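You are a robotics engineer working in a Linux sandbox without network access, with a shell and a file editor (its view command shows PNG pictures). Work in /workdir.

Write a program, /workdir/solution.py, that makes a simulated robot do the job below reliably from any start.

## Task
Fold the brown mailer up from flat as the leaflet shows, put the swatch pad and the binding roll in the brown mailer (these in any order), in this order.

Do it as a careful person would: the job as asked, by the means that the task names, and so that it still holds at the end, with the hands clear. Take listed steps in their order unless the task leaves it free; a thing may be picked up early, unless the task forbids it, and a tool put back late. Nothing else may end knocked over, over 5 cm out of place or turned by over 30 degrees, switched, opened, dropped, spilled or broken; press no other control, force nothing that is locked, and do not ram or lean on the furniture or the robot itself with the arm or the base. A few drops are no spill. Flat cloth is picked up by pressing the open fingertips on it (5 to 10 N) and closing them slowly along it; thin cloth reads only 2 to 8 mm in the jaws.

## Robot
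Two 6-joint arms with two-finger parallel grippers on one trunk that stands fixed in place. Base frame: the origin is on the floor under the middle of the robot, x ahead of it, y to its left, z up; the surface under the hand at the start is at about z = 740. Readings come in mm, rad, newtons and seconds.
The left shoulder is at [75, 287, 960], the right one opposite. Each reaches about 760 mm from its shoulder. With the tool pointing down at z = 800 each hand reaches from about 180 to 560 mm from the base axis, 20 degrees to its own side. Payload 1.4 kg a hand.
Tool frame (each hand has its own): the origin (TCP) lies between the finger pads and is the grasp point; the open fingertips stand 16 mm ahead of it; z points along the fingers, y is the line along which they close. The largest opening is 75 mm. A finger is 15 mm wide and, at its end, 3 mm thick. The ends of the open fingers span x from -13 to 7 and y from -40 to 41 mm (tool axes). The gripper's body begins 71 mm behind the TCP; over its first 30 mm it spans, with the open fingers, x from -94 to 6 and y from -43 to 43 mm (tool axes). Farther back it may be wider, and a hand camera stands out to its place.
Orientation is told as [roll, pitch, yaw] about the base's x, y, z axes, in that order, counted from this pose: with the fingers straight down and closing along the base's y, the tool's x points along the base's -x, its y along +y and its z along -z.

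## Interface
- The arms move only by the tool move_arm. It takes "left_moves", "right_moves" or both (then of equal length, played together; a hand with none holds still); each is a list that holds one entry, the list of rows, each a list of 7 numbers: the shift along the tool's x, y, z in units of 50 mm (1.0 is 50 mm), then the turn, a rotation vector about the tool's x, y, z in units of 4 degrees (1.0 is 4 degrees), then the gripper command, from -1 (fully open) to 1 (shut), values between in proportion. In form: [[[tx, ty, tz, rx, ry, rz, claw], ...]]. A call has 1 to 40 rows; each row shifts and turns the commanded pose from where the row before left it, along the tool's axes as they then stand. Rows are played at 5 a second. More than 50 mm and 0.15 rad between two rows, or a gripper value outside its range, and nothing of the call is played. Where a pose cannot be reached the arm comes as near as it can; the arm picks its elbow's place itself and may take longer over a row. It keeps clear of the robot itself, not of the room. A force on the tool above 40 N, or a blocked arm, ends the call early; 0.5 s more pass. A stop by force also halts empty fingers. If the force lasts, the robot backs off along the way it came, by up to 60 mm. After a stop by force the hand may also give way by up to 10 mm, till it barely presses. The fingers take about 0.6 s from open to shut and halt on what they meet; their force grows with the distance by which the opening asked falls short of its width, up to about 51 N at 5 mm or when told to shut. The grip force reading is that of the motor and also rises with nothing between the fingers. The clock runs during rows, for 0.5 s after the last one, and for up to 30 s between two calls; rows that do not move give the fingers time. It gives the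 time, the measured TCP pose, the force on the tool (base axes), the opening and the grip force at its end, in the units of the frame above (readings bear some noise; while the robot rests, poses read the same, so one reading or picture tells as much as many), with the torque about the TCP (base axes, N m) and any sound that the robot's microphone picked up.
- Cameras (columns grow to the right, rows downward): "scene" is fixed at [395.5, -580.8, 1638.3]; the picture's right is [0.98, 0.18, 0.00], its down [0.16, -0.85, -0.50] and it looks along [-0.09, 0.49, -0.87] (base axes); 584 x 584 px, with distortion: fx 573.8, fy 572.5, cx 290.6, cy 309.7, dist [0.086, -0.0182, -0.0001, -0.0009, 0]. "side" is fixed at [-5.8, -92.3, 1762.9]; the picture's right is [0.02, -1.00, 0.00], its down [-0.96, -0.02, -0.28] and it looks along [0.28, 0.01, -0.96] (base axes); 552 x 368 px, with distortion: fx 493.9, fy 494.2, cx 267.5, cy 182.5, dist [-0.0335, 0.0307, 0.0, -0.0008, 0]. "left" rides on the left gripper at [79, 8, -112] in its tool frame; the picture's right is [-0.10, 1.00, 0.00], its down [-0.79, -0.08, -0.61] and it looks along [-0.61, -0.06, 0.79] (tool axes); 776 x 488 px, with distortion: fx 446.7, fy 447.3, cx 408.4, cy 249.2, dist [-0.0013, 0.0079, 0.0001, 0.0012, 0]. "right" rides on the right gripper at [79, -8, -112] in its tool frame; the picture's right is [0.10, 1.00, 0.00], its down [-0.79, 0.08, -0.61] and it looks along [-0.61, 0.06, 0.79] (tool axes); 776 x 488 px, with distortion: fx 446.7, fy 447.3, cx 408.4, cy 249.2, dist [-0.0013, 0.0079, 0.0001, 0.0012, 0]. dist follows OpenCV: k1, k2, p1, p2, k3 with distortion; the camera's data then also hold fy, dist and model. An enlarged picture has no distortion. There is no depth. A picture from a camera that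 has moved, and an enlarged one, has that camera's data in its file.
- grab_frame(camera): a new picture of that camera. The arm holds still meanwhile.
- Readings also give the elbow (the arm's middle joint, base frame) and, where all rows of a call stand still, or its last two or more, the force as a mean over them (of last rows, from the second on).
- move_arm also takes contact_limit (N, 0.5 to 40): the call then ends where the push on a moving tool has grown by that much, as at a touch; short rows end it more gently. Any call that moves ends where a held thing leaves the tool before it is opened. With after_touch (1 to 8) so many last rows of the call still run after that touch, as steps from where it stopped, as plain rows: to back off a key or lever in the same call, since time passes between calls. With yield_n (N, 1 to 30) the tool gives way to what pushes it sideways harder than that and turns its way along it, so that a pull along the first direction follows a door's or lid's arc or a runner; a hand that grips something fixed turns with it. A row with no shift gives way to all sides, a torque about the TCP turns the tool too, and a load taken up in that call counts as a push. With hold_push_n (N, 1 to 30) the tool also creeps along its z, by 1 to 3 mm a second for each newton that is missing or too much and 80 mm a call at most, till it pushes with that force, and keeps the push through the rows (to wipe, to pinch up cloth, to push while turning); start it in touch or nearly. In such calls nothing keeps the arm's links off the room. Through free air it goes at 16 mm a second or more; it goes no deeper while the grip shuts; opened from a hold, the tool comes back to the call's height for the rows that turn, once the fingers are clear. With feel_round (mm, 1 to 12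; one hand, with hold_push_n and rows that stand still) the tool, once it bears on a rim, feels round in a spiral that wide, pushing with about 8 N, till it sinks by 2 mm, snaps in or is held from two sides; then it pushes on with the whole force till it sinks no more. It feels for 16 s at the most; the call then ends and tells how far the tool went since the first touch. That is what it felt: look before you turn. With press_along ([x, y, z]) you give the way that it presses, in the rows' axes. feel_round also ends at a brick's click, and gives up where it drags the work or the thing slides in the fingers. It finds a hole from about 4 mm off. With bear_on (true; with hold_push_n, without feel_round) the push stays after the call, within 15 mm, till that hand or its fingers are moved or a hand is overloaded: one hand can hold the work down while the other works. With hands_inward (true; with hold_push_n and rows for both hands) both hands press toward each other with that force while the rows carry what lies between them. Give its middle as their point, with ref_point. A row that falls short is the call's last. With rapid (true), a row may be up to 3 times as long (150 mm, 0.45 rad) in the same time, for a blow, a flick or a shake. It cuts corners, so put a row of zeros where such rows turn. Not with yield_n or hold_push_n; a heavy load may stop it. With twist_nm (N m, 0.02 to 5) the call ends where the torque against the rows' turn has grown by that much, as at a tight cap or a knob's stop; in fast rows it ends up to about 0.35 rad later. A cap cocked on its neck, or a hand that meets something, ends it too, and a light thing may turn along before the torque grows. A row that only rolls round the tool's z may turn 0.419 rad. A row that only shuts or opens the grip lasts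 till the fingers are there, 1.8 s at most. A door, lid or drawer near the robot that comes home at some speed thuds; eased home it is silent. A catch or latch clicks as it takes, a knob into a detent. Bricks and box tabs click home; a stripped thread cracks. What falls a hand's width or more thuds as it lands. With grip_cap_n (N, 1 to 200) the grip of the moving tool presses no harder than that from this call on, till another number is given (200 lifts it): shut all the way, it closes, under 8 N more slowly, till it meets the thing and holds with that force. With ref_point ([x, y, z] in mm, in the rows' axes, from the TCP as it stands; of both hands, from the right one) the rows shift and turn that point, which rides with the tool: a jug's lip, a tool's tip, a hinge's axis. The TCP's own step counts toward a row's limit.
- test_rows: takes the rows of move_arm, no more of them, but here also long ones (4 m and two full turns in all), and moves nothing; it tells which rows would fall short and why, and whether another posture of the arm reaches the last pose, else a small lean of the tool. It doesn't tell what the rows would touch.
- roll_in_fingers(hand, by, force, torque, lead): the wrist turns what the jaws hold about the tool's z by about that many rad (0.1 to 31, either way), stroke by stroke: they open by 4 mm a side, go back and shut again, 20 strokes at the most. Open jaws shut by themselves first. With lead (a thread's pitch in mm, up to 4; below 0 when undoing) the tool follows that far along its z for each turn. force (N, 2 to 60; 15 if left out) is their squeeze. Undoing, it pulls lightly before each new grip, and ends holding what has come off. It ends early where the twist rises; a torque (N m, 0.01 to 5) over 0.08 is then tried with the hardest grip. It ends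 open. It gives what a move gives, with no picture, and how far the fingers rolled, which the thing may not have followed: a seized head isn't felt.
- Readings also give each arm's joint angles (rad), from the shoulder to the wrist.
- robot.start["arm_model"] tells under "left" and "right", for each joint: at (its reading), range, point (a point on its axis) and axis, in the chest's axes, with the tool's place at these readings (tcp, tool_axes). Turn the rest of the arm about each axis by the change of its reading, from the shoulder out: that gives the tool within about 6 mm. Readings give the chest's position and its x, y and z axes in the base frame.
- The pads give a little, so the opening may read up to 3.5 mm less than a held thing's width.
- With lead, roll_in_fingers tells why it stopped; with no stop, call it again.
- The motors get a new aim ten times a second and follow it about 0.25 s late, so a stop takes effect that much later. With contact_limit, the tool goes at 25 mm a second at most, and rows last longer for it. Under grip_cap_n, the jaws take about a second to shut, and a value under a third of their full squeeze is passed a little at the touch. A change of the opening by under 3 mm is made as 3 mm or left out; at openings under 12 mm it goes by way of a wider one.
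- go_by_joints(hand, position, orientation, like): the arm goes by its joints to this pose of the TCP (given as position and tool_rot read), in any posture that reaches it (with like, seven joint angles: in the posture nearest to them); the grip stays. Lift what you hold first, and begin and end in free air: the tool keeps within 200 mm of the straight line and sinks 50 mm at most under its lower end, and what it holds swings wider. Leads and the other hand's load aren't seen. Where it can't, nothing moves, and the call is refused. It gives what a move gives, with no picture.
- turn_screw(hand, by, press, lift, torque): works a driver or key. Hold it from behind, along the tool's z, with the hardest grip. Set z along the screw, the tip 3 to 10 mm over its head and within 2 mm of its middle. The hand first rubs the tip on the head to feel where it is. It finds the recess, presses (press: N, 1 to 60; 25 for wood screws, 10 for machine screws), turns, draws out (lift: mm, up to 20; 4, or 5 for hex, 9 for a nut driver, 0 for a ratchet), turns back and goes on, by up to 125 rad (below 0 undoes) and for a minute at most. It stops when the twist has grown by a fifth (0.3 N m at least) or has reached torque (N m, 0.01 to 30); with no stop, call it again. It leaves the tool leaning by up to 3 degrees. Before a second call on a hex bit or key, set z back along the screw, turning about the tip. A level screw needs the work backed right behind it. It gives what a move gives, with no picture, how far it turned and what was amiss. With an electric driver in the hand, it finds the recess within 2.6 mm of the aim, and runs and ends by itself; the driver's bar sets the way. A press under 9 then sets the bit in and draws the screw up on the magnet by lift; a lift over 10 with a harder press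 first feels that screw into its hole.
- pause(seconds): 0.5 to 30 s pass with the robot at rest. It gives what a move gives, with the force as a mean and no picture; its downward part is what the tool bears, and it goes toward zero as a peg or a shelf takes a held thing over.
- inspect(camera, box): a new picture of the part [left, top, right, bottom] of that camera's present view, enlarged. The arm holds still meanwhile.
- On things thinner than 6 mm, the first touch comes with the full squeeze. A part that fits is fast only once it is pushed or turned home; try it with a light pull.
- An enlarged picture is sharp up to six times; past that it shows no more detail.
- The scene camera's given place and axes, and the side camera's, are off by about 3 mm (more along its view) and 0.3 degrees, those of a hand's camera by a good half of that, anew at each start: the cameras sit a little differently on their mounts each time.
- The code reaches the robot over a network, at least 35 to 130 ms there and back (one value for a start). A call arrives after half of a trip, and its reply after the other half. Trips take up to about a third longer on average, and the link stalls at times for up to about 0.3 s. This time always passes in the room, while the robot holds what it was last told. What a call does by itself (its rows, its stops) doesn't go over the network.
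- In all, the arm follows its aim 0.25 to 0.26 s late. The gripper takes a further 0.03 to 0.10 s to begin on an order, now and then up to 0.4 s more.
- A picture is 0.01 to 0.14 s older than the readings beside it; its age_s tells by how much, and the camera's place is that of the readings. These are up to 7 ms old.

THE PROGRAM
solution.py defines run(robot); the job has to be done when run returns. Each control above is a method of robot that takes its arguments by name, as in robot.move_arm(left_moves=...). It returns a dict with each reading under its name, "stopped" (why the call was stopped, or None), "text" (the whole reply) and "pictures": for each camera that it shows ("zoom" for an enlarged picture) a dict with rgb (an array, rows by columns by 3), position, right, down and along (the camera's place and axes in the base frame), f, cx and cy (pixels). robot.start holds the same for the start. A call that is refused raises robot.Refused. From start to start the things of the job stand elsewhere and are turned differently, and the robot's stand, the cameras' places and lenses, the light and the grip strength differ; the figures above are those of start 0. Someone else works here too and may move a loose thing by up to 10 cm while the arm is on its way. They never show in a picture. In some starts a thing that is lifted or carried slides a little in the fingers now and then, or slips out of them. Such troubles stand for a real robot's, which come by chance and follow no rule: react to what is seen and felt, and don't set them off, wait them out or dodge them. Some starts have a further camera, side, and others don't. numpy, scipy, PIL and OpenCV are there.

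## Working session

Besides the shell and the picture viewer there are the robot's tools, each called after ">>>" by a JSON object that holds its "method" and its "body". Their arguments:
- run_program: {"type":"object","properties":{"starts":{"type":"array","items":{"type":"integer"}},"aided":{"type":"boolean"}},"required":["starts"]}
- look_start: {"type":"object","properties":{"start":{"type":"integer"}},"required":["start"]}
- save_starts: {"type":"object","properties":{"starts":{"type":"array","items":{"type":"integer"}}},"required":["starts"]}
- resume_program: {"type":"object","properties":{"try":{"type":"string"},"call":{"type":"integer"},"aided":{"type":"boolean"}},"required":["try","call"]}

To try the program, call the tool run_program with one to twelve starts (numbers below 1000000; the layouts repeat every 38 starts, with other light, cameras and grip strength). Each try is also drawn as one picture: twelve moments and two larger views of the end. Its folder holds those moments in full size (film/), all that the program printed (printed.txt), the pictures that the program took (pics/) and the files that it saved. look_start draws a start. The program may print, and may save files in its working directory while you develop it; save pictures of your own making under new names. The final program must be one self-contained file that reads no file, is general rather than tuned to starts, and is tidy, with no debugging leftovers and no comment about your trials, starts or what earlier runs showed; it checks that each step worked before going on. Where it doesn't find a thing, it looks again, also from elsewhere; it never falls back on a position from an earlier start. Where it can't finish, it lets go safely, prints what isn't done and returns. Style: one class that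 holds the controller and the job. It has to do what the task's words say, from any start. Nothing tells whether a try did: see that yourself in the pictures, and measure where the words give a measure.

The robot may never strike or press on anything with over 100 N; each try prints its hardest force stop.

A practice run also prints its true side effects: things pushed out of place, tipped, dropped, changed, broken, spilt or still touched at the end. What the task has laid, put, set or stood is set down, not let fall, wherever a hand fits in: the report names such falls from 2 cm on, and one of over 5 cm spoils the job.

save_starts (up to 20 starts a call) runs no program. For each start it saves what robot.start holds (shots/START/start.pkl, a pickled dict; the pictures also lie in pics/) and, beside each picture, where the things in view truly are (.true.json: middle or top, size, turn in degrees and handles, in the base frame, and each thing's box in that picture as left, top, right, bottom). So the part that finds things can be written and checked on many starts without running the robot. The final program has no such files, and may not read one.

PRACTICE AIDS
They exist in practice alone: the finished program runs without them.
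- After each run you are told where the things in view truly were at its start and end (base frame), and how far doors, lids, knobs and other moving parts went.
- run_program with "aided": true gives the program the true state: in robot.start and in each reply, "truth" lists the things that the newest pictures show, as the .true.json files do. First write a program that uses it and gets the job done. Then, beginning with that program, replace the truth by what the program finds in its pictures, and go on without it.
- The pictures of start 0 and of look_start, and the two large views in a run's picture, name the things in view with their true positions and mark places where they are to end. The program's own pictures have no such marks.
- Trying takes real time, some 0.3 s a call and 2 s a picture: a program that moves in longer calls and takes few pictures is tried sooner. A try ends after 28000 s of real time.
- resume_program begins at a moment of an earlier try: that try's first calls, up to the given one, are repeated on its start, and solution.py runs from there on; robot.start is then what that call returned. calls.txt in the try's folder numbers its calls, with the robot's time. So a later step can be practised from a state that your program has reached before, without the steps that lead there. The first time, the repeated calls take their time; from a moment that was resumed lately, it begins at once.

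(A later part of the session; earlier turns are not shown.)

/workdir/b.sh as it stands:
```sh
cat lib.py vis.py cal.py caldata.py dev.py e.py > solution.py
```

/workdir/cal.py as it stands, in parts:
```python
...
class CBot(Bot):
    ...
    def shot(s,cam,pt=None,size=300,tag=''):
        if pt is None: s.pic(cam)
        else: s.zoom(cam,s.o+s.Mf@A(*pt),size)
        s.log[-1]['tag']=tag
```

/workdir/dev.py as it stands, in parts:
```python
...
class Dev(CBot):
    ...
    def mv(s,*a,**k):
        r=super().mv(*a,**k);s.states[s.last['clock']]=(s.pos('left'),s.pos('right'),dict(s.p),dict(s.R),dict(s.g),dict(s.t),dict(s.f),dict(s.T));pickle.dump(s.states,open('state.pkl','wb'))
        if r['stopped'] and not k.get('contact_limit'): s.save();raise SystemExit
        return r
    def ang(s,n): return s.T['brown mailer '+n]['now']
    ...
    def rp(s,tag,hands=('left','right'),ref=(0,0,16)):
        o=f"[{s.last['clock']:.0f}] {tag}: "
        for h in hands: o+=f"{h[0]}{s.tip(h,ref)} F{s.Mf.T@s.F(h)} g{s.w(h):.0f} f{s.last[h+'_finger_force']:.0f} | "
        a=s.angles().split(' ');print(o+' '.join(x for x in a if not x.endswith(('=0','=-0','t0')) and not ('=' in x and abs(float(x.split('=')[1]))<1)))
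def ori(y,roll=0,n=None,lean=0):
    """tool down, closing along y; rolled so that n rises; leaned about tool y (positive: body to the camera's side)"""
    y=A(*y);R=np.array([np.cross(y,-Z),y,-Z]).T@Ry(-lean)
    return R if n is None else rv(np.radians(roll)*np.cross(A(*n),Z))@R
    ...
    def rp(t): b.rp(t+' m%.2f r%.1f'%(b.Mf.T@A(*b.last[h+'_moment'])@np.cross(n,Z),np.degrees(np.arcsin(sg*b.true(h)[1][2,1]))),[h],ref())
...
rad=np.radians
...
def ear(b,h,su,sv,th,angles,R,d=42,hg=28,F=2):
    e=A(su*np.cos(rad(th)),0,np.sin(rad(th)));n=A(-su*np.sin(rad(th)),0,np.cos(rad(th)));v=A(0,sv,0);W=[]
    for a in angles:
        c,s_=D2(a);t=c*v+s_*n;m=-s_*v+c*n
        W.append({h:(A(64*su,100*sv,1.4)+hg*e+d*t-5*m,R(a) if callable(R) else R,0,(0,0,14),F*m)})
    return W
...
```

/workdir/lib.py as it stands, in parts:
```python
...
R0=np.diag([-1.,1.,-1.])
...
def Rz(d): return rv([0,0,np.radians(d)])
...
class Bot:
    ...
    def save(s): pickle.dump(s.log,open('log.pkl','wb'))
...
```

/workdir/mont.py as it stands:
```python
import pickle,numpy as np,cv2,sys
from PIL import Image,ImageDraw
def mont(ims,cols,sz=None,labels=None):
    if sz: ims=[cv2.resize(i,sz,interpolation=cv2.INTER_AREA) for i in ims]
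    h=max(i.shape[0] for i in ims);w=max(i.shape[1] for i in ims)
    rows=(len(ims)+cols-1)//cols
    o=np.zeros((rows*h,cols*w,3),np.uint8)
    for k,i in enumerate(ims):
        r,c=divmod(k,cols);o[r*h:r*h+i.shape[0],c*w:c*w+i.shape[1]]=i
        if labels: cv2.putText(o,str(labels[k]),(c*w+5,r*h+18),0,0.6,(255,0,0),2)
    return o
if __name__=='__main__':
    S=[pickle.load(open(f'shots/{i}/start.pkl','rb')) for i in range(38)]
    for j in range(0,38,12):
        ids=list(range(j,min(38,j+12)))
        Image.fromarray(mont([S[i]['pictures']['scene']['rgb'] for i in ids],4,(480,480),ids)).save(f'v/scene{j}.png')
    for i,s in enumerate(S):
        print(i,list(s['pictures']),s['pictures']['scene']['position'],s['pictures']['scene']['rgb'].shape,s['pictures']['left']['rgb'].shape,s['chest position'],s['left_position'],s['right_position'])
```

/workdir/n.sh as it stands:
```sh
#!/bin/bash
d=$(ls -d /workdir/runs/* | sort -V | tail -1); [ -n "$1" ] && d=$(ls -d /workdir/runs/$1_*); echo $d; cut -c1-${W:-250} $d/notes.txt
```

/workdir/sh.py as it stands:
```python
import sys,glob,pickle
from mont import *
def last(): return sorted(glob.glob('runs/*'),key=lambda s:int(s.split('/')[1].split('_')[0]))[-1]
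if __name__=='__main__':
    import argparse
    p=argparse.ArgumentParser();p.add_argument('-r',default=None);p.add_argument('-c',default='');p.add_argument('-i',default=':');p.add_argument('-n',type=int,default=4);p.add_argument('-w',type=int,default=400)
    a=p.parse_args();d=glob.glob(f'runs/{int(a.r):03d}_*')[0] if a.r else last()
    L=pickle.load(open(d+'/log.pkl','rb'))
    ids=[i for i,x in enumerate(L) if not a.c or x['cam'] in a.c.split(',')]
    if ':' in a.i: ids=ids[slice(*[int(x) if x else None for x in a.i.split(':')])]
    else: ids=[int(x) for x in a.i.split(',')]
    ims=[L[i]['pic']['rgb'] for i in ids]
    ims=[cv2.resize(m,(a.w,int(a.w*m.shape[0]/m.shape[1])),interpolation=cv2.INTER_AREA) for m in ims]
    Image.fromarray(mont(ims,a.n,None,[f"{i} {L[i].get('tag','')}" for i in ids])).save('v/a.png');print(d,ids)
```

>>> {"method": "resume_program", "body": {"try": "027_start30", "call": 14, "aided": true}}

```text
start 30: the program ran to its end; ended at 52 s after 9 calls; force stops 0; side effects: mailer is still touched; picture: runs/033_start30/film.png
truly, at the start (base frame, mm): brown mailer middle [376.0, 54.0, 741.0], turned -74.0 degrees; swatch pad middle [343.0, -251.0, 752.0], turned 157.0 degrees; brown mailer inside top [379.0, 55.0, 743.0], turned -74.0 degrees; binding roll middle [516.0, -200.0, 756.0], turned 172.0 degrees; brown mailer front wall middle [287.0, 28.0, 741.0], turned to 0.0 degrees (shut 90.0, open 0.0); brown mailer right front ear middle [323.0, -95.0, 741.0], turned to -0.0 degrees (shut 90.0, open 0.0); brown mailer right inner wall middle [430.0, -135.0, 741.0], turned to 0.0 degrees (shut 90.0, open 0.0); brown mailer right wall top middle [422.0, -104.0, 741.0], turned to 0.0 degrees (shut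 90.0, open 0.0); brown mailer left front ear middle [252.0, 152.0, 741.0], turned to -0.0 degrees (shut 90.0, open 0.0); brown mailer right outer wall middle [413.0, -73.0, 741.0], turned to 0.0 degrees (shut 90.0, open 0.0); brown mailer left outer wall middle [339.0, 181.0, 741.0], turned to 0.0 degrees (shut 90.0, open 0.0); brown mailer left wall top middle [330.0, 212.0, 741.0], turned to 0.0 degrees (shut 90.0, open 0.0); brown mailer left inner wall middle [321.0, 243.0, 741.0], turned to 0.0 degrees (shut 90.0, open 0.0); brown mailer back wall middle [465.0, 80.0, 741.0], turned to -0.0 degrees (shut 90.0, open 0.0); tray middle [389.0, -435.0, 767.0], turned -90.0 degrees; brown mailer right back ear middle [500.0, -44.0, 741.0], turned to 0.0 degrees (shut 90.0, open 0.0)
truly, at the end (base frame, mm): brown mailer middle [376.0, 58.0, 741.0], turned -74.0 degrees; swatch pad middle [343.0, -251.0, 752.0], turned 157.0 degrees; brown mailer inside top [379.0, 59.0, 743.0], turned -74.0 degrees; binding roll middle [516.0, -200.0, 756.0], turned 172.0 degrees; brown mailer front wall middle [286.0, 32.0, 742.0], turned to 0.1 degrees (shut 90.0, open 0.0); brown mailer right outer wall middle [412.0, -70.0, 742.0], turned to 0.0 degrees (shut 90.0, open 0.0); brown mailer back wall middle [465.0, 83.0, 747.0], turned to 10.1 degrees (shut 90.0, open 0.0); brown mailer right front ear middle [323.0, -91.0, 742.0], turned to 0.5 degrees (shut 90.0, open 0.0); brown mailer right wall top middle [421.0, -101.0, 742.0], turned to 0.2 degrees (shut 90.0, open 0.0); brown mailer right back ear middle [499.0, -40.0, 747.0], turned to 0.8 degrees (shut 90.0, open 0.0); brown mailer left outer wall middle [339.0, 185.0, 742.0], turned to 0.0 degrees (shut 90.0, open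 0.0); brown mailer right inner wall middle [430.0, -131.0, 742.0], turned to -0.0 degrees (shut 90.0, open 0.0); brown mailer left front ear middle [252.0, 155.0, 742.0], turned to 0.0 degrees (shut 90.0, open 0.0); brown mailer left back ear middle [427.0, 206.0, 746.0], turned to -0.0 degrees (shut 90.0, open 0.0); brown mailer lid middle [551.0, 109.0, 761.0], turned to -1.6 degrees (shut 90.0, open 0.0); brown mailer left wall top middle [330.0, 216.0, 742.0], turned to -0.0 degrees (shut 90.0, open 0.0)
truly, parts that move: brown mailer front wall turns from 90 (shut) to 0 (open) degrees: 0 at the start, 0 to 0.1 on the way, 0.1 at the end; brown mailer right front ear turns from 90 (shut) to 0 (open) degrees: -0 at the start, -0 to 0.5 on the way, 0.5 at the end; brown mailer right inner wall turns from 90 (shut) to 0 (open) degrees: 0 at the start, 0 to 0 on the way, -0 at the end; brown mailer right wall top turns from 90 (shut) to 0 (open) degrees: 0 at the start, 0 to 0.2 on the way, 0.2 at the end; brown mailer left front ear turns from 90 (shut) to 0 (open) degrees: -0 at the start, -0 to -0 on the way, 0 at the end; brown mailer right outer wall turns from 90 (shut) to 0 (open) degrees: 0 at the start, 0 to 0.5 on the way, 0 at the end; brown mailer left outer wall turns from 90 (shut) to 0 (open) degrees: 0 at the start, 0 to 0 on the way, 0 at the end; brown mailer left wall top turns from 90 (shut) to 0 (open) degrees: 0 at the start, 0 to 0 on the way, -0 at the end
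```

```bash
cd /workdir && W=300 ./n.sh; python3 sh.py -n 2 -w 600
```

```text
/workdir/runs/033_start30
resumed /workdir/runs/027_start30/state.pkl 20.5
[22] down r-2: r[  47.9 -114.    -3.7] F[ 1.3  0.2 24.6] g73 f0 | M[376, 55, 742] y-74 B=3.6 lid=-1
[24] shut r-2: r[  48.3 -113.1   -3.1] F[ 0.7  0.6 25.3] g70 f15 | M[377, 55, 742] y-74 B=3.6 lid=-1
[25] 10/16 g70 r9: r[  41.5 -112.8   -3.7] F[ 4.4  0.1 26.6] g69 f10 | M[376, 55, 742] y-74 B=18.8 lid=-1
[27] 20/29 g69 r18: r[  39.  -112.8   -4.9] F[ 2.9 -0.2 25.3] g68 f11 | M[376, 55, 742] y-74 Rbe=3.2 B=31.5 lid=-1
[34] held: r[  71.  -112.3    5.1] F[ 2.4 -1.1 24.1] g68 f10 | M[376, 55, 742] y-74 Rbe=3.6 B=31.4 lid=-1
[42] held: r[  71.  -112.3    5.1] F[ 1.2 -1.3 24.5] g67 f9 | M[376, 54, 742] y-74 Rbe=3.9 B=31.3 lid=-1
[44] back: r[  48.5 -111.6   71.7] F[ 5.4  2.  -0.2] g75 f0 | M[376, 54, 742] y-74 B=9.4 lid=-1.8
[50] hold: r[-16.9 -22.9  -6.3] F[-0.5 -5.9 28.7] g0 f6 | M[376, 58, 741] y-74 B=10.1 lid=-1.6
TRANSIT off (array([ 0.4,  1.5,  0. ,  1.1,  2. , -1. ]), np.float64(9.746168272537645))
SHORT left  row 7 (row 7: the arm would meet the other arm; short by 12.0 mm and 0.035 rad)Traceback (most recent call last):
  File "/workdir/sh.py", line 14, in <module>
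    Image.fromarray(mont(ims,a.n,None,[f"{i} {L[i].get('tag','')}" for i in ids])).save('v/a.png');print(d,ids)
                    ~~~~^^^^^^^^^^^^^^^^^^^^^^^^^^^^^^^^^^^^^^^^^^^^^^^^^^^^^^^^^
  File "/workdir/mont.py", line 5, in mont
    h=max(i.shape[0] for i in ims);w=max(i.shape[1] for i in ims)
ValueError: max() iterable argument is empty
```

```bash
cd /workdir && cat runs/033_start30/calls.txt | tail -4; cat > e.py <<'EOF'
def run(robot):
    b=Dev(robot,30,'033');h='left';n=(1,0,0)
    try:
        th=b.ang('back wall');R=ori(n,38,n)
        b.mv([{h:((0,230,200),None,0)},{h:((200,220,150),R,0)},{h:((320,40,70),R,0)}],v=40)
        ze=235*np.sin(rad(th))
        b.mv([{h:((320,30,ze+5),R,0)},{h:((308,30,4),R,0)},{h:((304,30,2),R,0)}],v=8);b.rp('claw',[h])
        for u in (296,288,275,255,230,205,185):
            b.mv({h:((u,30,2),R,0,(0,0,16),(-6,0,0))},v=4);b.rp(f'u{u}',[h])
        b.shot('scene',(100,0,30),450)
    except SystemExit: pass
    b.save()
EOF
sh b.sh
```

```text
20 41.9 s pause
21 44.5 s move_arm
22 49.9 s move_arm
23 52.2 s move_arm
```

>>> {"method": "resume_program", "body": {"try": "033_start30", "call": 22, "aided": true}}

```text
start 30: the program ran to its end; ended at 60 s after 3 calls; force stops 1, the hardest at 40 N; side effects: mailer is still touched; mailer flap is still touched; picture: runs/034_start30/film.png
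truly, at the start (base frame, mm): brown mailer middle [376.0, 54.0, 741.0], turned -74.0 degrees; swatch pad middle [343.0, -251.0, 752.0], turned 157.0 degrees; brown mailer inside top [379.0, 55.0, 743.0], turned -74.0 degrees; binding roll middle [516.0, -200.0, 756.0], turned 172.0 degrees; brown mailer front wall middle [287.0, 28.0, 741.0], turned to 0.0 degrees (shut 90.0, open 0.0); brown mailer right front ear middle [323.0, -95.0, 741.0], turned to -0.0 degrees (shut 90.0, open 0.0); brown mailer right inner wall middle [430.0, -135.0, 741.0], turned to 0.0 degrees (shut 90.0, open 0.0); brown mailer right wall top middle [422.0, -104.0, 741.0], turned to 0.0 degrees (shut 90.0, open 0.0); brown mailer left front ear middle [252.0, 152.0, 741.0], turned to -0.0 degrees (shut 90.0, open 0.0); brown mailer right outer wall middle [413.0, -73.0, 741.0], turned to 0.0 degrees (shut 90.0, open 0.0); brown mailer left outer wall middle [339.0, 181.0, 741.0], turned to 0.0 degrees (shut 90.0, open 0.0); brown mailer left wall top middle [330.0, 212.0, 741.0], turned to 0.0 degrees (shut 90.0, open 0.0); brown mailer left inner wall middle [321.0, 243.0, 741.0], turned to 0.0 degrees (shut 90.0, open 0.0); brown mailer back wall middle [465.0, 80.0, 741.0], turned to -0.0 degrees (shut 90.0, open 0.0); tray middle [389.0, -435.0, 767.0], turned -90.0 degrees; brown mailer right back ear middle [500.0, -44.0, 741.0], turned to 0.0 degrees (shut 90.0, open 0.0)
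truly, at the end (base frame, mm): brown mailer middle [371.0, 59.0, 741.0], turned -74.0 degrees; swatch pad middle [343.0, -251.0, 752.0], turned 157.0 degrees; brown mailer inside top [375.0, 60.0, 743.0], turned -74.0 degrees; binding roll middle [516.0, -200.0, 756.0], turned 172.0 degrees; brown mailer tuck flap middle [631.0, 135.0, 768.0], turned to -0.1 degrees (shut 90.0, open 0.0); brown mailer front wall middle [282.0, 33.0, 742.0], turned to 0.2 degrees (shut 90.0, open 0.0); brown mailer right outer wall middle [408.0, -68.0, 742.0], turned to 0.4 degrees (shut 90.0, open 0.0); brown mailer back wall middle [460.0, 85.0, 746.0], turned to 9.0 degrees (shut 90.0, open 0.0); brown mailer right front ear middle [319.0, -90.0, 742.0], turned to 0.5 degrees (shut 90.0, open 0.0); brown mailer lid middle [547.0, 110.0, 758.0], turned to -2.4 degrees (shut 90.0, open 0.0); brown mailer right wall top middle [417.0, -99.0, 742.0], turned to 0.1 degrees (shut 90.0, open 0.0); brown mailer right back ear middle [495.0, -39.0, 746.0], turned to 0.8 degrees (shut 90.0, open 0.0); brown mailer left lid wing middle [517.0, 220.0, 758.0], turned to -0.0 degrees (shut 90.0, open 0.0); brown mailer left outer wall middle [334.0, 187.0, 742.0], turned to 0.5 degrees (shut 90.0, open 0.0); brown mailer right inner wall middle [426.0, -130.0, 742.0], turned to -0.0 degrees (shut 90.0, open 0.0); brown mailer left front ear middle [247.0, 157.0, 742.0], turned to 0.2 degrees (shut 90.0, open 0.0)
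truly, parts that move: brown mailer front wall turns from 90 (shut) to 0 (open) degrees: 0 at the start, 0 to 0.2 on the way, 0.2 at the end; brown mailer right front ear turns from 90 (shut) to 0 (open) degrees: -0 at the start, -0 to 0.5 on the way, 0.5 at the end; brown mailer right inner wall turns from 90 (shut) to 0 (open) degrees: 0 at the start, 0 to 0 on the way, -0 at the end; brown mailer right wall top turns from 90 (shut) to 0 (open) degrees: 0 at the start, 0 to 0.2 on the way, 0.1 at the end; brown mailer left front ear turns from 90 (shut) to 0 (open) degrees: -0 at the start, -0 to 0.2 on the way, 0.2 at the end; brown mailer right outer wall turns from 90 (shut) to 0 (open) degrees: 0 at the start, 0 to 0.5 on the way, 0.4 at the end; brown mailer left outer wall turns from 90 (shut) to 0 (open) degrees: 0 at the start, 0 to 0.5 on the way, 0.5 at the end; brown mailer left wall top turns from 90 (shut) to 0 (open) degrees: 0 at the start, 0 to 0 on the way, -0 at the end
```

```bash
cd /workdir && W=300 ./n.sh; python3 sh.py -n 2 -w 600
```

```text
/workdir/runs/034_start30
resumed /workdir/runs/033_start30/state.pkl 49.9
[58] claw: l[315.   28.3   9.4] F[3.2 2.2 1. ] g0 f41 | M[375, 58, 741] y-74 B=7.9 lid=-3
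STOPPED stopped in row 2 (right hand): the force on the tool passed its limit at 40 N (the readings are from after the stop); the commanded pose is now the measured oneTraceback (most recent call last):
  File "/workdir/sh.py", line 14, in <module>
    Image.fromarray(mont(ims,a.n,None,[f"{i} {L[i].get('tag','')}" for i in ids])).save('v/a.png');print(d,ids)
                    ~~~~^^^^^^^^^^^^^^^^^^^^^^^^^^^^^^^^^^^^^^^^^^^^^^^^^^^^^^^^^
  File "/workdir/mont.py", line 5, in mont
    h=max(i.shape[0] for i in ims);w=max(i.shape[1] for i in ims)
ValueError: max() iterable argument is empty
```

```bash
cd /workdir && cat > e.py <<'EOF'
def run(robot):
    b=Dev(robot,30,'025');h='left'
    try:
        R=Rz(45)@R0
        b.mv([{h:((-85,70,90),None,0)},{h:((-75,170,110),Rz(-20)@R0,0)},{h:((-50,145,80),R,0)}],v=30)
        b.mv(ear(b,h,-1,1,80,[20,5,-10,-25],R,hg=36,F=0),v=15);b.rp('ear',[h])
        for a in (-40,-55,-70,-85,-100):
            b.mv(ear(b,h,-1,1,80,[a+14],Rz(60)@R0,hg=36,F=0),v=8);b.rp(f'ear{a}',[h])
    except SystemExit: pass
    b.save()
EOF
sh b.sh
```

```text
(no output)
```

>>> {"method": "resume_program", "body": {"try": "025_start30", "call": 37, "aided": true}}

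```text
start 30: the program ran to its end; ended at 78 s after 7 calls; force stops 0; side effects: mailer is still touched; mailer left front ear is still touched; picture: runs/035_start30/film.png
truly, at the start (base frame, mm): brown mailer middle [376.0, 54.0, 741.0], turned -74.0 degrees; swatch pad middle [343.0, -251.0, 752.0], turned 157.0 degrees; brown mailer inside top [379.0, 55.0, 743.0], turned -74.0 degrees; binding roll middle [516.0, -200.0, 756.0], turned 172.0 degrees; brown mailer front wall middle [287.0, 28.0, 741.0], turned to 0.0 degrees (shut 90.0, open 0.0); brown mailer right front ear middle [323.0, -95.0, 741.0], turned to -0.0 degrees (shut 90.0, open 0.0); brown mailer right inner wall middle [430.0, -135.0, 741.0], turned to 0.0 degrees (shut 90.0, open 0.0); brown mailer right wall top middle [422.0, -104.0, 741.0], turned to 0.0 degrees (shut 90.0, open 0.0); brown mailer left front ear middle [252.0, 152.0, 741.0], turned to -0.0 degrees (shut 90.0, open 0.0); brown mailer right outer wall middle [413.0, -73.0, 741.0], turned to 0.0 degrees (shut 90.0, open 0.0); brown mailer left outer wall middle [339.0, 181.0, 741.0], turned to 0.0 degrees (shut 90.0, open 0.0); brown mailer left wall top middle [330.0, 212.0, 741.0], turned to 0.0 degrees (shut 90.0, open 0.0); brown mailer left inner wall middle [321.0, 243.0, 741.0], turned to 0.0 degrees (shut 90.0, open 0.0); brown mailer back wall middle [465.0, 80.0, 741.0], turned to -0.0 degrees (shut 90.0, open 0.0); tray middle [389.0, -435.0, 767.0], turned -90.0 degrees; brown mailer right back ear middle [500.0, -44.0, 741.0], turned to 0.0 degrees (shut 90.0, open 0.0)
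truly, at the end (base frame, mm): brown mailer middle [375.0, 55.0, 741.0], turned -74.0 degrees; swatch pad middle [343.0, -251.0, 752.0], turned 157.0 degrees; brown mailer inside top [379.0, 56.0, 743.0], turned -74.0 degrees; binding roll middle [516.0, -200.0, 756.0], turned 172.0 degrees; brown mailer left front ear middle [256.0, 137.0, 766.0], turned to -66.6 degrees (shut 90.0, open 0.0); brown mailer back wall middle [465.0, 80.0, 741.0], turned to 0.0 degrees (shut 90.0, open 0.0); brown mailer front wall middle [311.0, 37.0, 770.0], turned to 84.2 degrees (shut 90.0, open 0.0); brown mailer left outer wall middle [340.0, 183.0, 742.0], turned to 0.2 degrees (shut 90.0, open 0.0); brown mailer right outer wall middle [411.0, -73.0, 742.0], turned to 0.0 degrees (shut 90.0, open 0.0); brown mailer left wall top middle [331.0, 214.0, 742.0], turned to -0.0 degrees (shut 90.0, open 0.0); brown mailer left inner wall middle [322.0, 244.0, 742.0], turned to -0.0 degrees (shut 90.0, open 0.0); brown mailer right back ear middle [498.0, -44.0, 742.0], turned to 0.0 degrees (shut 90.0, open 0.0); brown mailer right front ear middle [332.0, -87.0, 768.0], turned to -26.6 degrees (shut 90.0, open 0.0); brown mailer right wall top middle [420.0, -104.0, 742.0], turned to -0.0 degrees (shut 90.0, open 0.0); brown mailer left back ear middle [429.0, 203.0, 742.0], turned to 0.0 degrees (shut 90.0, open 0.0); brown mailer lid middle [553.0, 105.0, 742.0], turned to -0.0 degrees (shut 90.0, open 0.0)
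truly, parts that move: brown mailer front wall turns from 90 (shut) to 0 (open) degrees: 0 at the start, 0 to 84.3 on the way, 84.2 at the end; brown mailer right front ear turns from 90 (shut) to 0 (open) degrees: -0 at the start, -26.6 to -0 on the way, -26.6 at the end; brown mailer right inner wall turns from 90 (shut) to 0 (open) degrees: 0 at the start, 0 to 0 on the way, 0 at the end; brown mailer right wall top turns from 90 (shut) to 0 (open) degrees: 0 at the start, 0 to 0 on the way, -0 at the end; brown mailer left front ear turns from 90 (shut) to 0 (open) degrees: -0 at the start, -66.6 to -0 on the way, -66.6 at the end; brown mailer right outer wall turns from 90 (shut) to 0 (open) degrees: 0 at the start, 0 to 0 on the way, 0 at the end; brown mailer left outer wall turns from 90 (shut) to 0 (open) degrees: 0 at the start, 0 to 0.2 on the way, 0.2 at the end; brown mailer left wall top turns from 90 (shut) to 0 (open) degrees: 0 at the start, 0 to 0 on the way, -0 at the end
```

```bash
cd /workdir && W=300 ./n.sh
```

```text
/workdir/runs/035_start30
resumed /workdir/runs/025_start30/state.pkl 65.6
[73] ear: l[-84.2 138.7  29.8] F[1.1 2.8 2.4] g0 f0 | M[376, 55, 741] y-75 Lfe=-28.7 F=79.6 Rfe=-26.6
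[74] ear-40: l[-83.9 139.4  28.7] F[ 4.3  0.8 -0.9] g0 f0 | M[376, 55, 741] y-75 Lfe=-28.8 F=79.7 Rfe=-26.6
[75] ear-55: l[-92.5 131.3  27.9] F[3.8 2.2 2.5] g0 f0 | M[376, 55, 741] y-75 Lfe=-46.8 F=83.1 Rfe=-26.6
[76] ear-70: l[-99.9 122.2  27.2] F[1.3 3.7 2.7] g0 f0 | M[376, 55, 741] y-75 Lfe=-63.6 F=84.3 Rfe=-26.6
[77] ear-85: l[-101.1  121.8   25.8] F[ 5.5  9.3 10.9] g0 f1 | M[376, 55, 741] y-75 Lfe=-64.6 F=84.2 Rfe=-26.6
[78] ear-100: l[-102.6  120.8   25.6] F[ 7.1 12.6 16.9] g0 f0 | M[375, 55, 741] y-74 Lfe=-66.6 F=84.2 Rfe=-26.6
```

```bash
cd /workdir; ls; cat b.sh n.sh; wc -l *.py; cat lib.py
```

```text
b.sh
cal.py
caldata.py
dev.py
e.py
fits.pkl
lib.py
mk.sh
mont.py
n.sh
pics
runs
sh.py
shots
solution.py
start0
t1.py
t2.py
t3.py
t4.py
t5.py
t6.py
t7.py
t8.py
top.py
v
vis.py
cat lib.py vis.py cal.py caldata.py dev.py e.py > solution.py
#!/bin/bash
d=$(ls -d /workdir/runs/* | sort -V | tail -1); [ -n "$1" ] && d=$(ls -d /workdir/runs/$1_*); echo $d; cut -c1-${W:-250} $d/notes.txt
   75 cal.py
    1 caldata.py
   81 dev.py
   10 e.py
  139 lib.py
   18 mont.py
   14 sh.py
  365 solution.py
   19 t1.py
   17 t2.py
   21 t3.py
   27 t4.py
   35 t5.py
   22 t6.py
   17 t7.py
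   20 t8.py
   18 top.py
   59 vis.py
  958 total
import numpy as np, cv2, pickle
from scipy.spatial.transform import Rotation as Rot
np.set_printoptions(precision=1,suppress=True,linewidth=200)
R0=np.diag([-1.,1.,-1.])
def rpy2R(r): return Rot.from_euler('xyz',r).as_matrix()@R0
def R2rpy(R): return Rot.from_matrix(R@R0).as_euler('xyz')
def rv(v): return Rot.from_rotvec(v).as_matrix()
def Rx(d): return rv([np.radians(d),0,0])
def Ry(d): return rv([0,np.radians(d),0])
def Rz(d): return rv([0,0,np.radians(d)])
def logR(R): return Rot.from_matrix(R).as_rotvec()
A=lambda *a: np.array(a,float)
class Kin:
    def __init__(s,m,chest=(0,0,960.)):
        idx=[0,1,3,4,5,6]
        s.at=np.array(m['at'])[idx]; s.rng=np.array(m['range'])[idx]
        s.pt=np.array(m['point'])[idx]+chest; s.ax=np.array(m['axis'])[idx]
        s.ax/=np.linalg.norm(s.ax,axis=1)[:,None]
        s.tcp=np.array(m['tcp'])+chest
        u,_,vt=np.linalg.svd(np.array(m['tool_axes']).T); s.R=u@vt
        s.K=[np.array([[0,-a[2],a[1]],[a[2],0,-a[0]],[-a[1],a[0],0]]) for a in s.ax]
        s.K2=[k@k for k in s.K]
    def fk(s,q,full=False):
        R=np.eye(3);t=np.zeros(3);P=[];W=[]
        for i in range(6):
            P.append(R@s.pt[i]+t);W.append(R@s.ax[i])
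            d=q[i]-s.at[i]
            r=np.eye(3)+np.sin(d)*s.K[i]+(1-np.cos(d))*s.K2[i]
            t=t+R@(s.pt[i]-r@s.pt[i]);R=R@r
        p=R@s.tcp+t;Rt=R@s.R
        if full: return p,Rt,np.array(P),np.array(W)
        return p,Rt
    def jac(s,q):
        p,R,P,W=s.fk(q,True)
        return p,R,np.vstack([np.cross(W,p-P).T,W.T])
    def ik(s,p,R,q=None,it=40):
        q=(s.at if q is None else q).copy()
        for _ in range(it):
            pp,RR,J=s.jac(q)
            e=np.r_[p-pp,200*cv2.Rodrigues(R@RR.T)[0].ravel()];J[3:]*=200
            if np.linalg.norm(e)<0.05:break
            d=np.linalg.solve(J.T@J+30*np.eye(6),J.T@e)
            q=np.clip(q+d*min(1,0.5/np.abs(d).max()),s.rng[:,0],s.rng[:,1])
        return q,np.linalg.norm(e)
    def margin(s,q): return np.minimum(q-s.rng[:,0],s.rng[:,1]-q).min()
SH={'brown mailer tuck flap':'tk','brown mailer front wall':'F','brown mailer back wall':'B','brown mailer lid':'lid'}
for sd in ['left','right']:
    for n,k in [('outer wall','O'),('wall top','T'),('inner wall','I'),('front ear','fe'),('back ear','be'),('lid wing','w')]:
        SH[f'brown mailer {sd} {n}']=sd[0].upper()+k
class Bot:
    def __init__(s,robot):
        s.r=robot;s.last=robot.start
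        s.p={h:np.array(s.last[h+'_position'],float) for h in ('left','right')}
        s.R={h:rpy2R(s.last[h+'_tool_rot']) for h in ('left','right')}
        s.g={h:s.last[h+'_grip_width'] for h in ('left','right')}
        s.T={};s.log=[];s.upd(s.last)
    def upd(s,r):
        for t in r.get('truth',[]) or []: s.T[t['name']]=t
        if 'left_position' in r: s.last=r
        return r
    def pos(s,h): return np.array(s.last[h+'_position'])
    def rot(s,h): return rpy2R(s.last[h+'_tool_rot'])
    def q(s,h): return np.array(s.last[h+'_joint angles'])[[0,1,3,4,5,6]]
    def F(s,h): return np.array(s.last[h+'_wrist_force'])
    def frame(s):
        t=s.T['brown mailer'];return np.array([t['centre'][0],t['centre'][1],740.]),Rz(t['yaw']+90)
    def angles(s,r=None):
        r=r or s.last
        o=[]
        for t in r.get('truth',[]):
            if t['name']=='brown mailer': o.insert(0,f"M{t['centre']} y{t['yaw']} t{t['tilt']}".replace('.0',''))
            elif 'now' in t: o.append(SH.get(t['name'],t['name'])+'=%g'%(0 if abs(t['now'])<.35 else round(t['now'],1)))
        return ' '.join(o)
    def path(s,way,v=20,w=0.12):
        """way: list of dict hand->(p,R,g) ; returns list of dict of poses per row"""
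        cur={h:(s.p[h],s.R[h],s.g[h]) for h in ('left','right')};out=[]
        for wp in way:
            n=wp.get('n',1);tg={}
            for h in ('left','right'):
                t=wp.get(h) or (None,None,None)
                tg[h]=tuple(cur[h][i] if t[i] is None else t[i] for i in range(3))
                n=max(n,int(np.ceil(np.linalg.norm(tg[h][0]-cur[h][0])/wp.get('v',v)-1e-6)),int(np.ceil(np.linalg.norm(logR(cur[h][1].T@tg[h][1]))/w-1e-6)))
            for k in range(1,n+1):
                f=k/n
                out.append({h:(cur[h][0]+(tg[h][0]-cur[h][0])*f,cur[h][1]@rv(logR(cur[h][1].T@tg[h][1])*f),cur[h][2]+(tg[h][2]-cur[h][2])*f) for h in cur})
            cur=tg
        return out
    def go(s,way,v=20,w=0.12,**kw):
        if isinstance(way,dict): way=[way]
        hands=[h for h in ('left','right') if any(h in x for x in way)]
        rows=s.path(way,v,w)
        for i in range(0,len(rows),40):
            a={}
            for h in hands:
                L=[]
                for x in rows[i:i+40]:
                    p,R,g=x[h]
                    L.append([float(c) for c in np.r_[s.R[h].T@(p-s.p[h])/50,np.degrees(logR(s.R[h].T@R))/4,np.clip(1-2*g/75,-1,1)]])
                    s.p[h],s.R[h],s.g[h]=p,R,g
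                a[h+'_moves']=[L]
            r=s.upd(s.r.move_arm(**a,**kw))
            if r['stopped']:
                print('STOPPED',r['stopped'])
                for h in hands: s.p[h],s.R[h]=s.pos(h),s.rot(h)
                break
            sh=[k for k in r if 'out of reach' in k]
            if sh:
                print('SHORT',sh[0][:5],r[sh[0]]);r['stopped']='short'
                for h in hands: s.p[h],s.R[h]=s.pos(h),s.rot(h)
                break
        return r
    def rep(s,tag,hands=('left','right')):
        o=f"[{s.last['clock']:.0f}] {tag}: "
        for h in hands: o+=f"{h[0]} p{s.pos(h)} e{s.pos(h)-s.p[h]} r{np.degrees(logR(s.rot(h)@s.R[h].T))} F{s.F(h)} g{s.last[h+'_grip_width']} | "
        print(o+s.angles())
    def pic(s,cam,box=None):
        r=s.r.grab_frame(camera=cam) if box is None else s.r.inspect(camera=cam,box=[int(b) for b in box])
        s.upd(r)
        p=r['pictures'][cam if box is None else 'zoom']
        s.log.append(dict(cam=cam,pic=p,last={k:v for k,v in s.last.items() if k not in('pictures','text')},truth=r.get('truth')))
        return p
    def zoom(s,cam,pt,size=300):
        c=s.r.start['pictures'].get(cam) or s.cams[cam]
        u=proj(c,np.array([pt]))[0];d=(pt-c['position'])@c['along'];hw=size/2*c['f']/d
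        H,W=c['rgb'].shape[:2];hh=hw*H/W
        u=np.clip(u,[hw,hh],[W-hw,H-hh])
        return s.pic(cam,[u[0]-hw,u[1]-hh,u[0]+hw,u[1]+hh])
    def save(s): pickle.dump(s.log,open('log.pkl','wb'))
def camR(c): return np.array([c['right'],c['down'],c['along']])
def proj(c,P):
    X=(np.asarray(P,float)-c['position'])@camR(c).T
    x,y=X[...,0]/X[...,2],X[...,1]/X[...,2]
    if 'dist' in c:
        k1,k2,p1,p2,k3=c['dist'];r2=x*x+y*y;f=1+k1*r2+k2*r2**2+k3*r2**3
        x,y=x*f+2*p1*x*y+p2*(r2+2*x*x),y*f+p1*(r2+2*y*y)+2*p2*x*y
    return np.stack([c['f']*x+c['cx'],c.get('fy',c['f'])*y+c['cy']],-1)
import builtins
def print(*a):
    with open('notes.txt','a') as f: builtins.print(*a,file=f)
```

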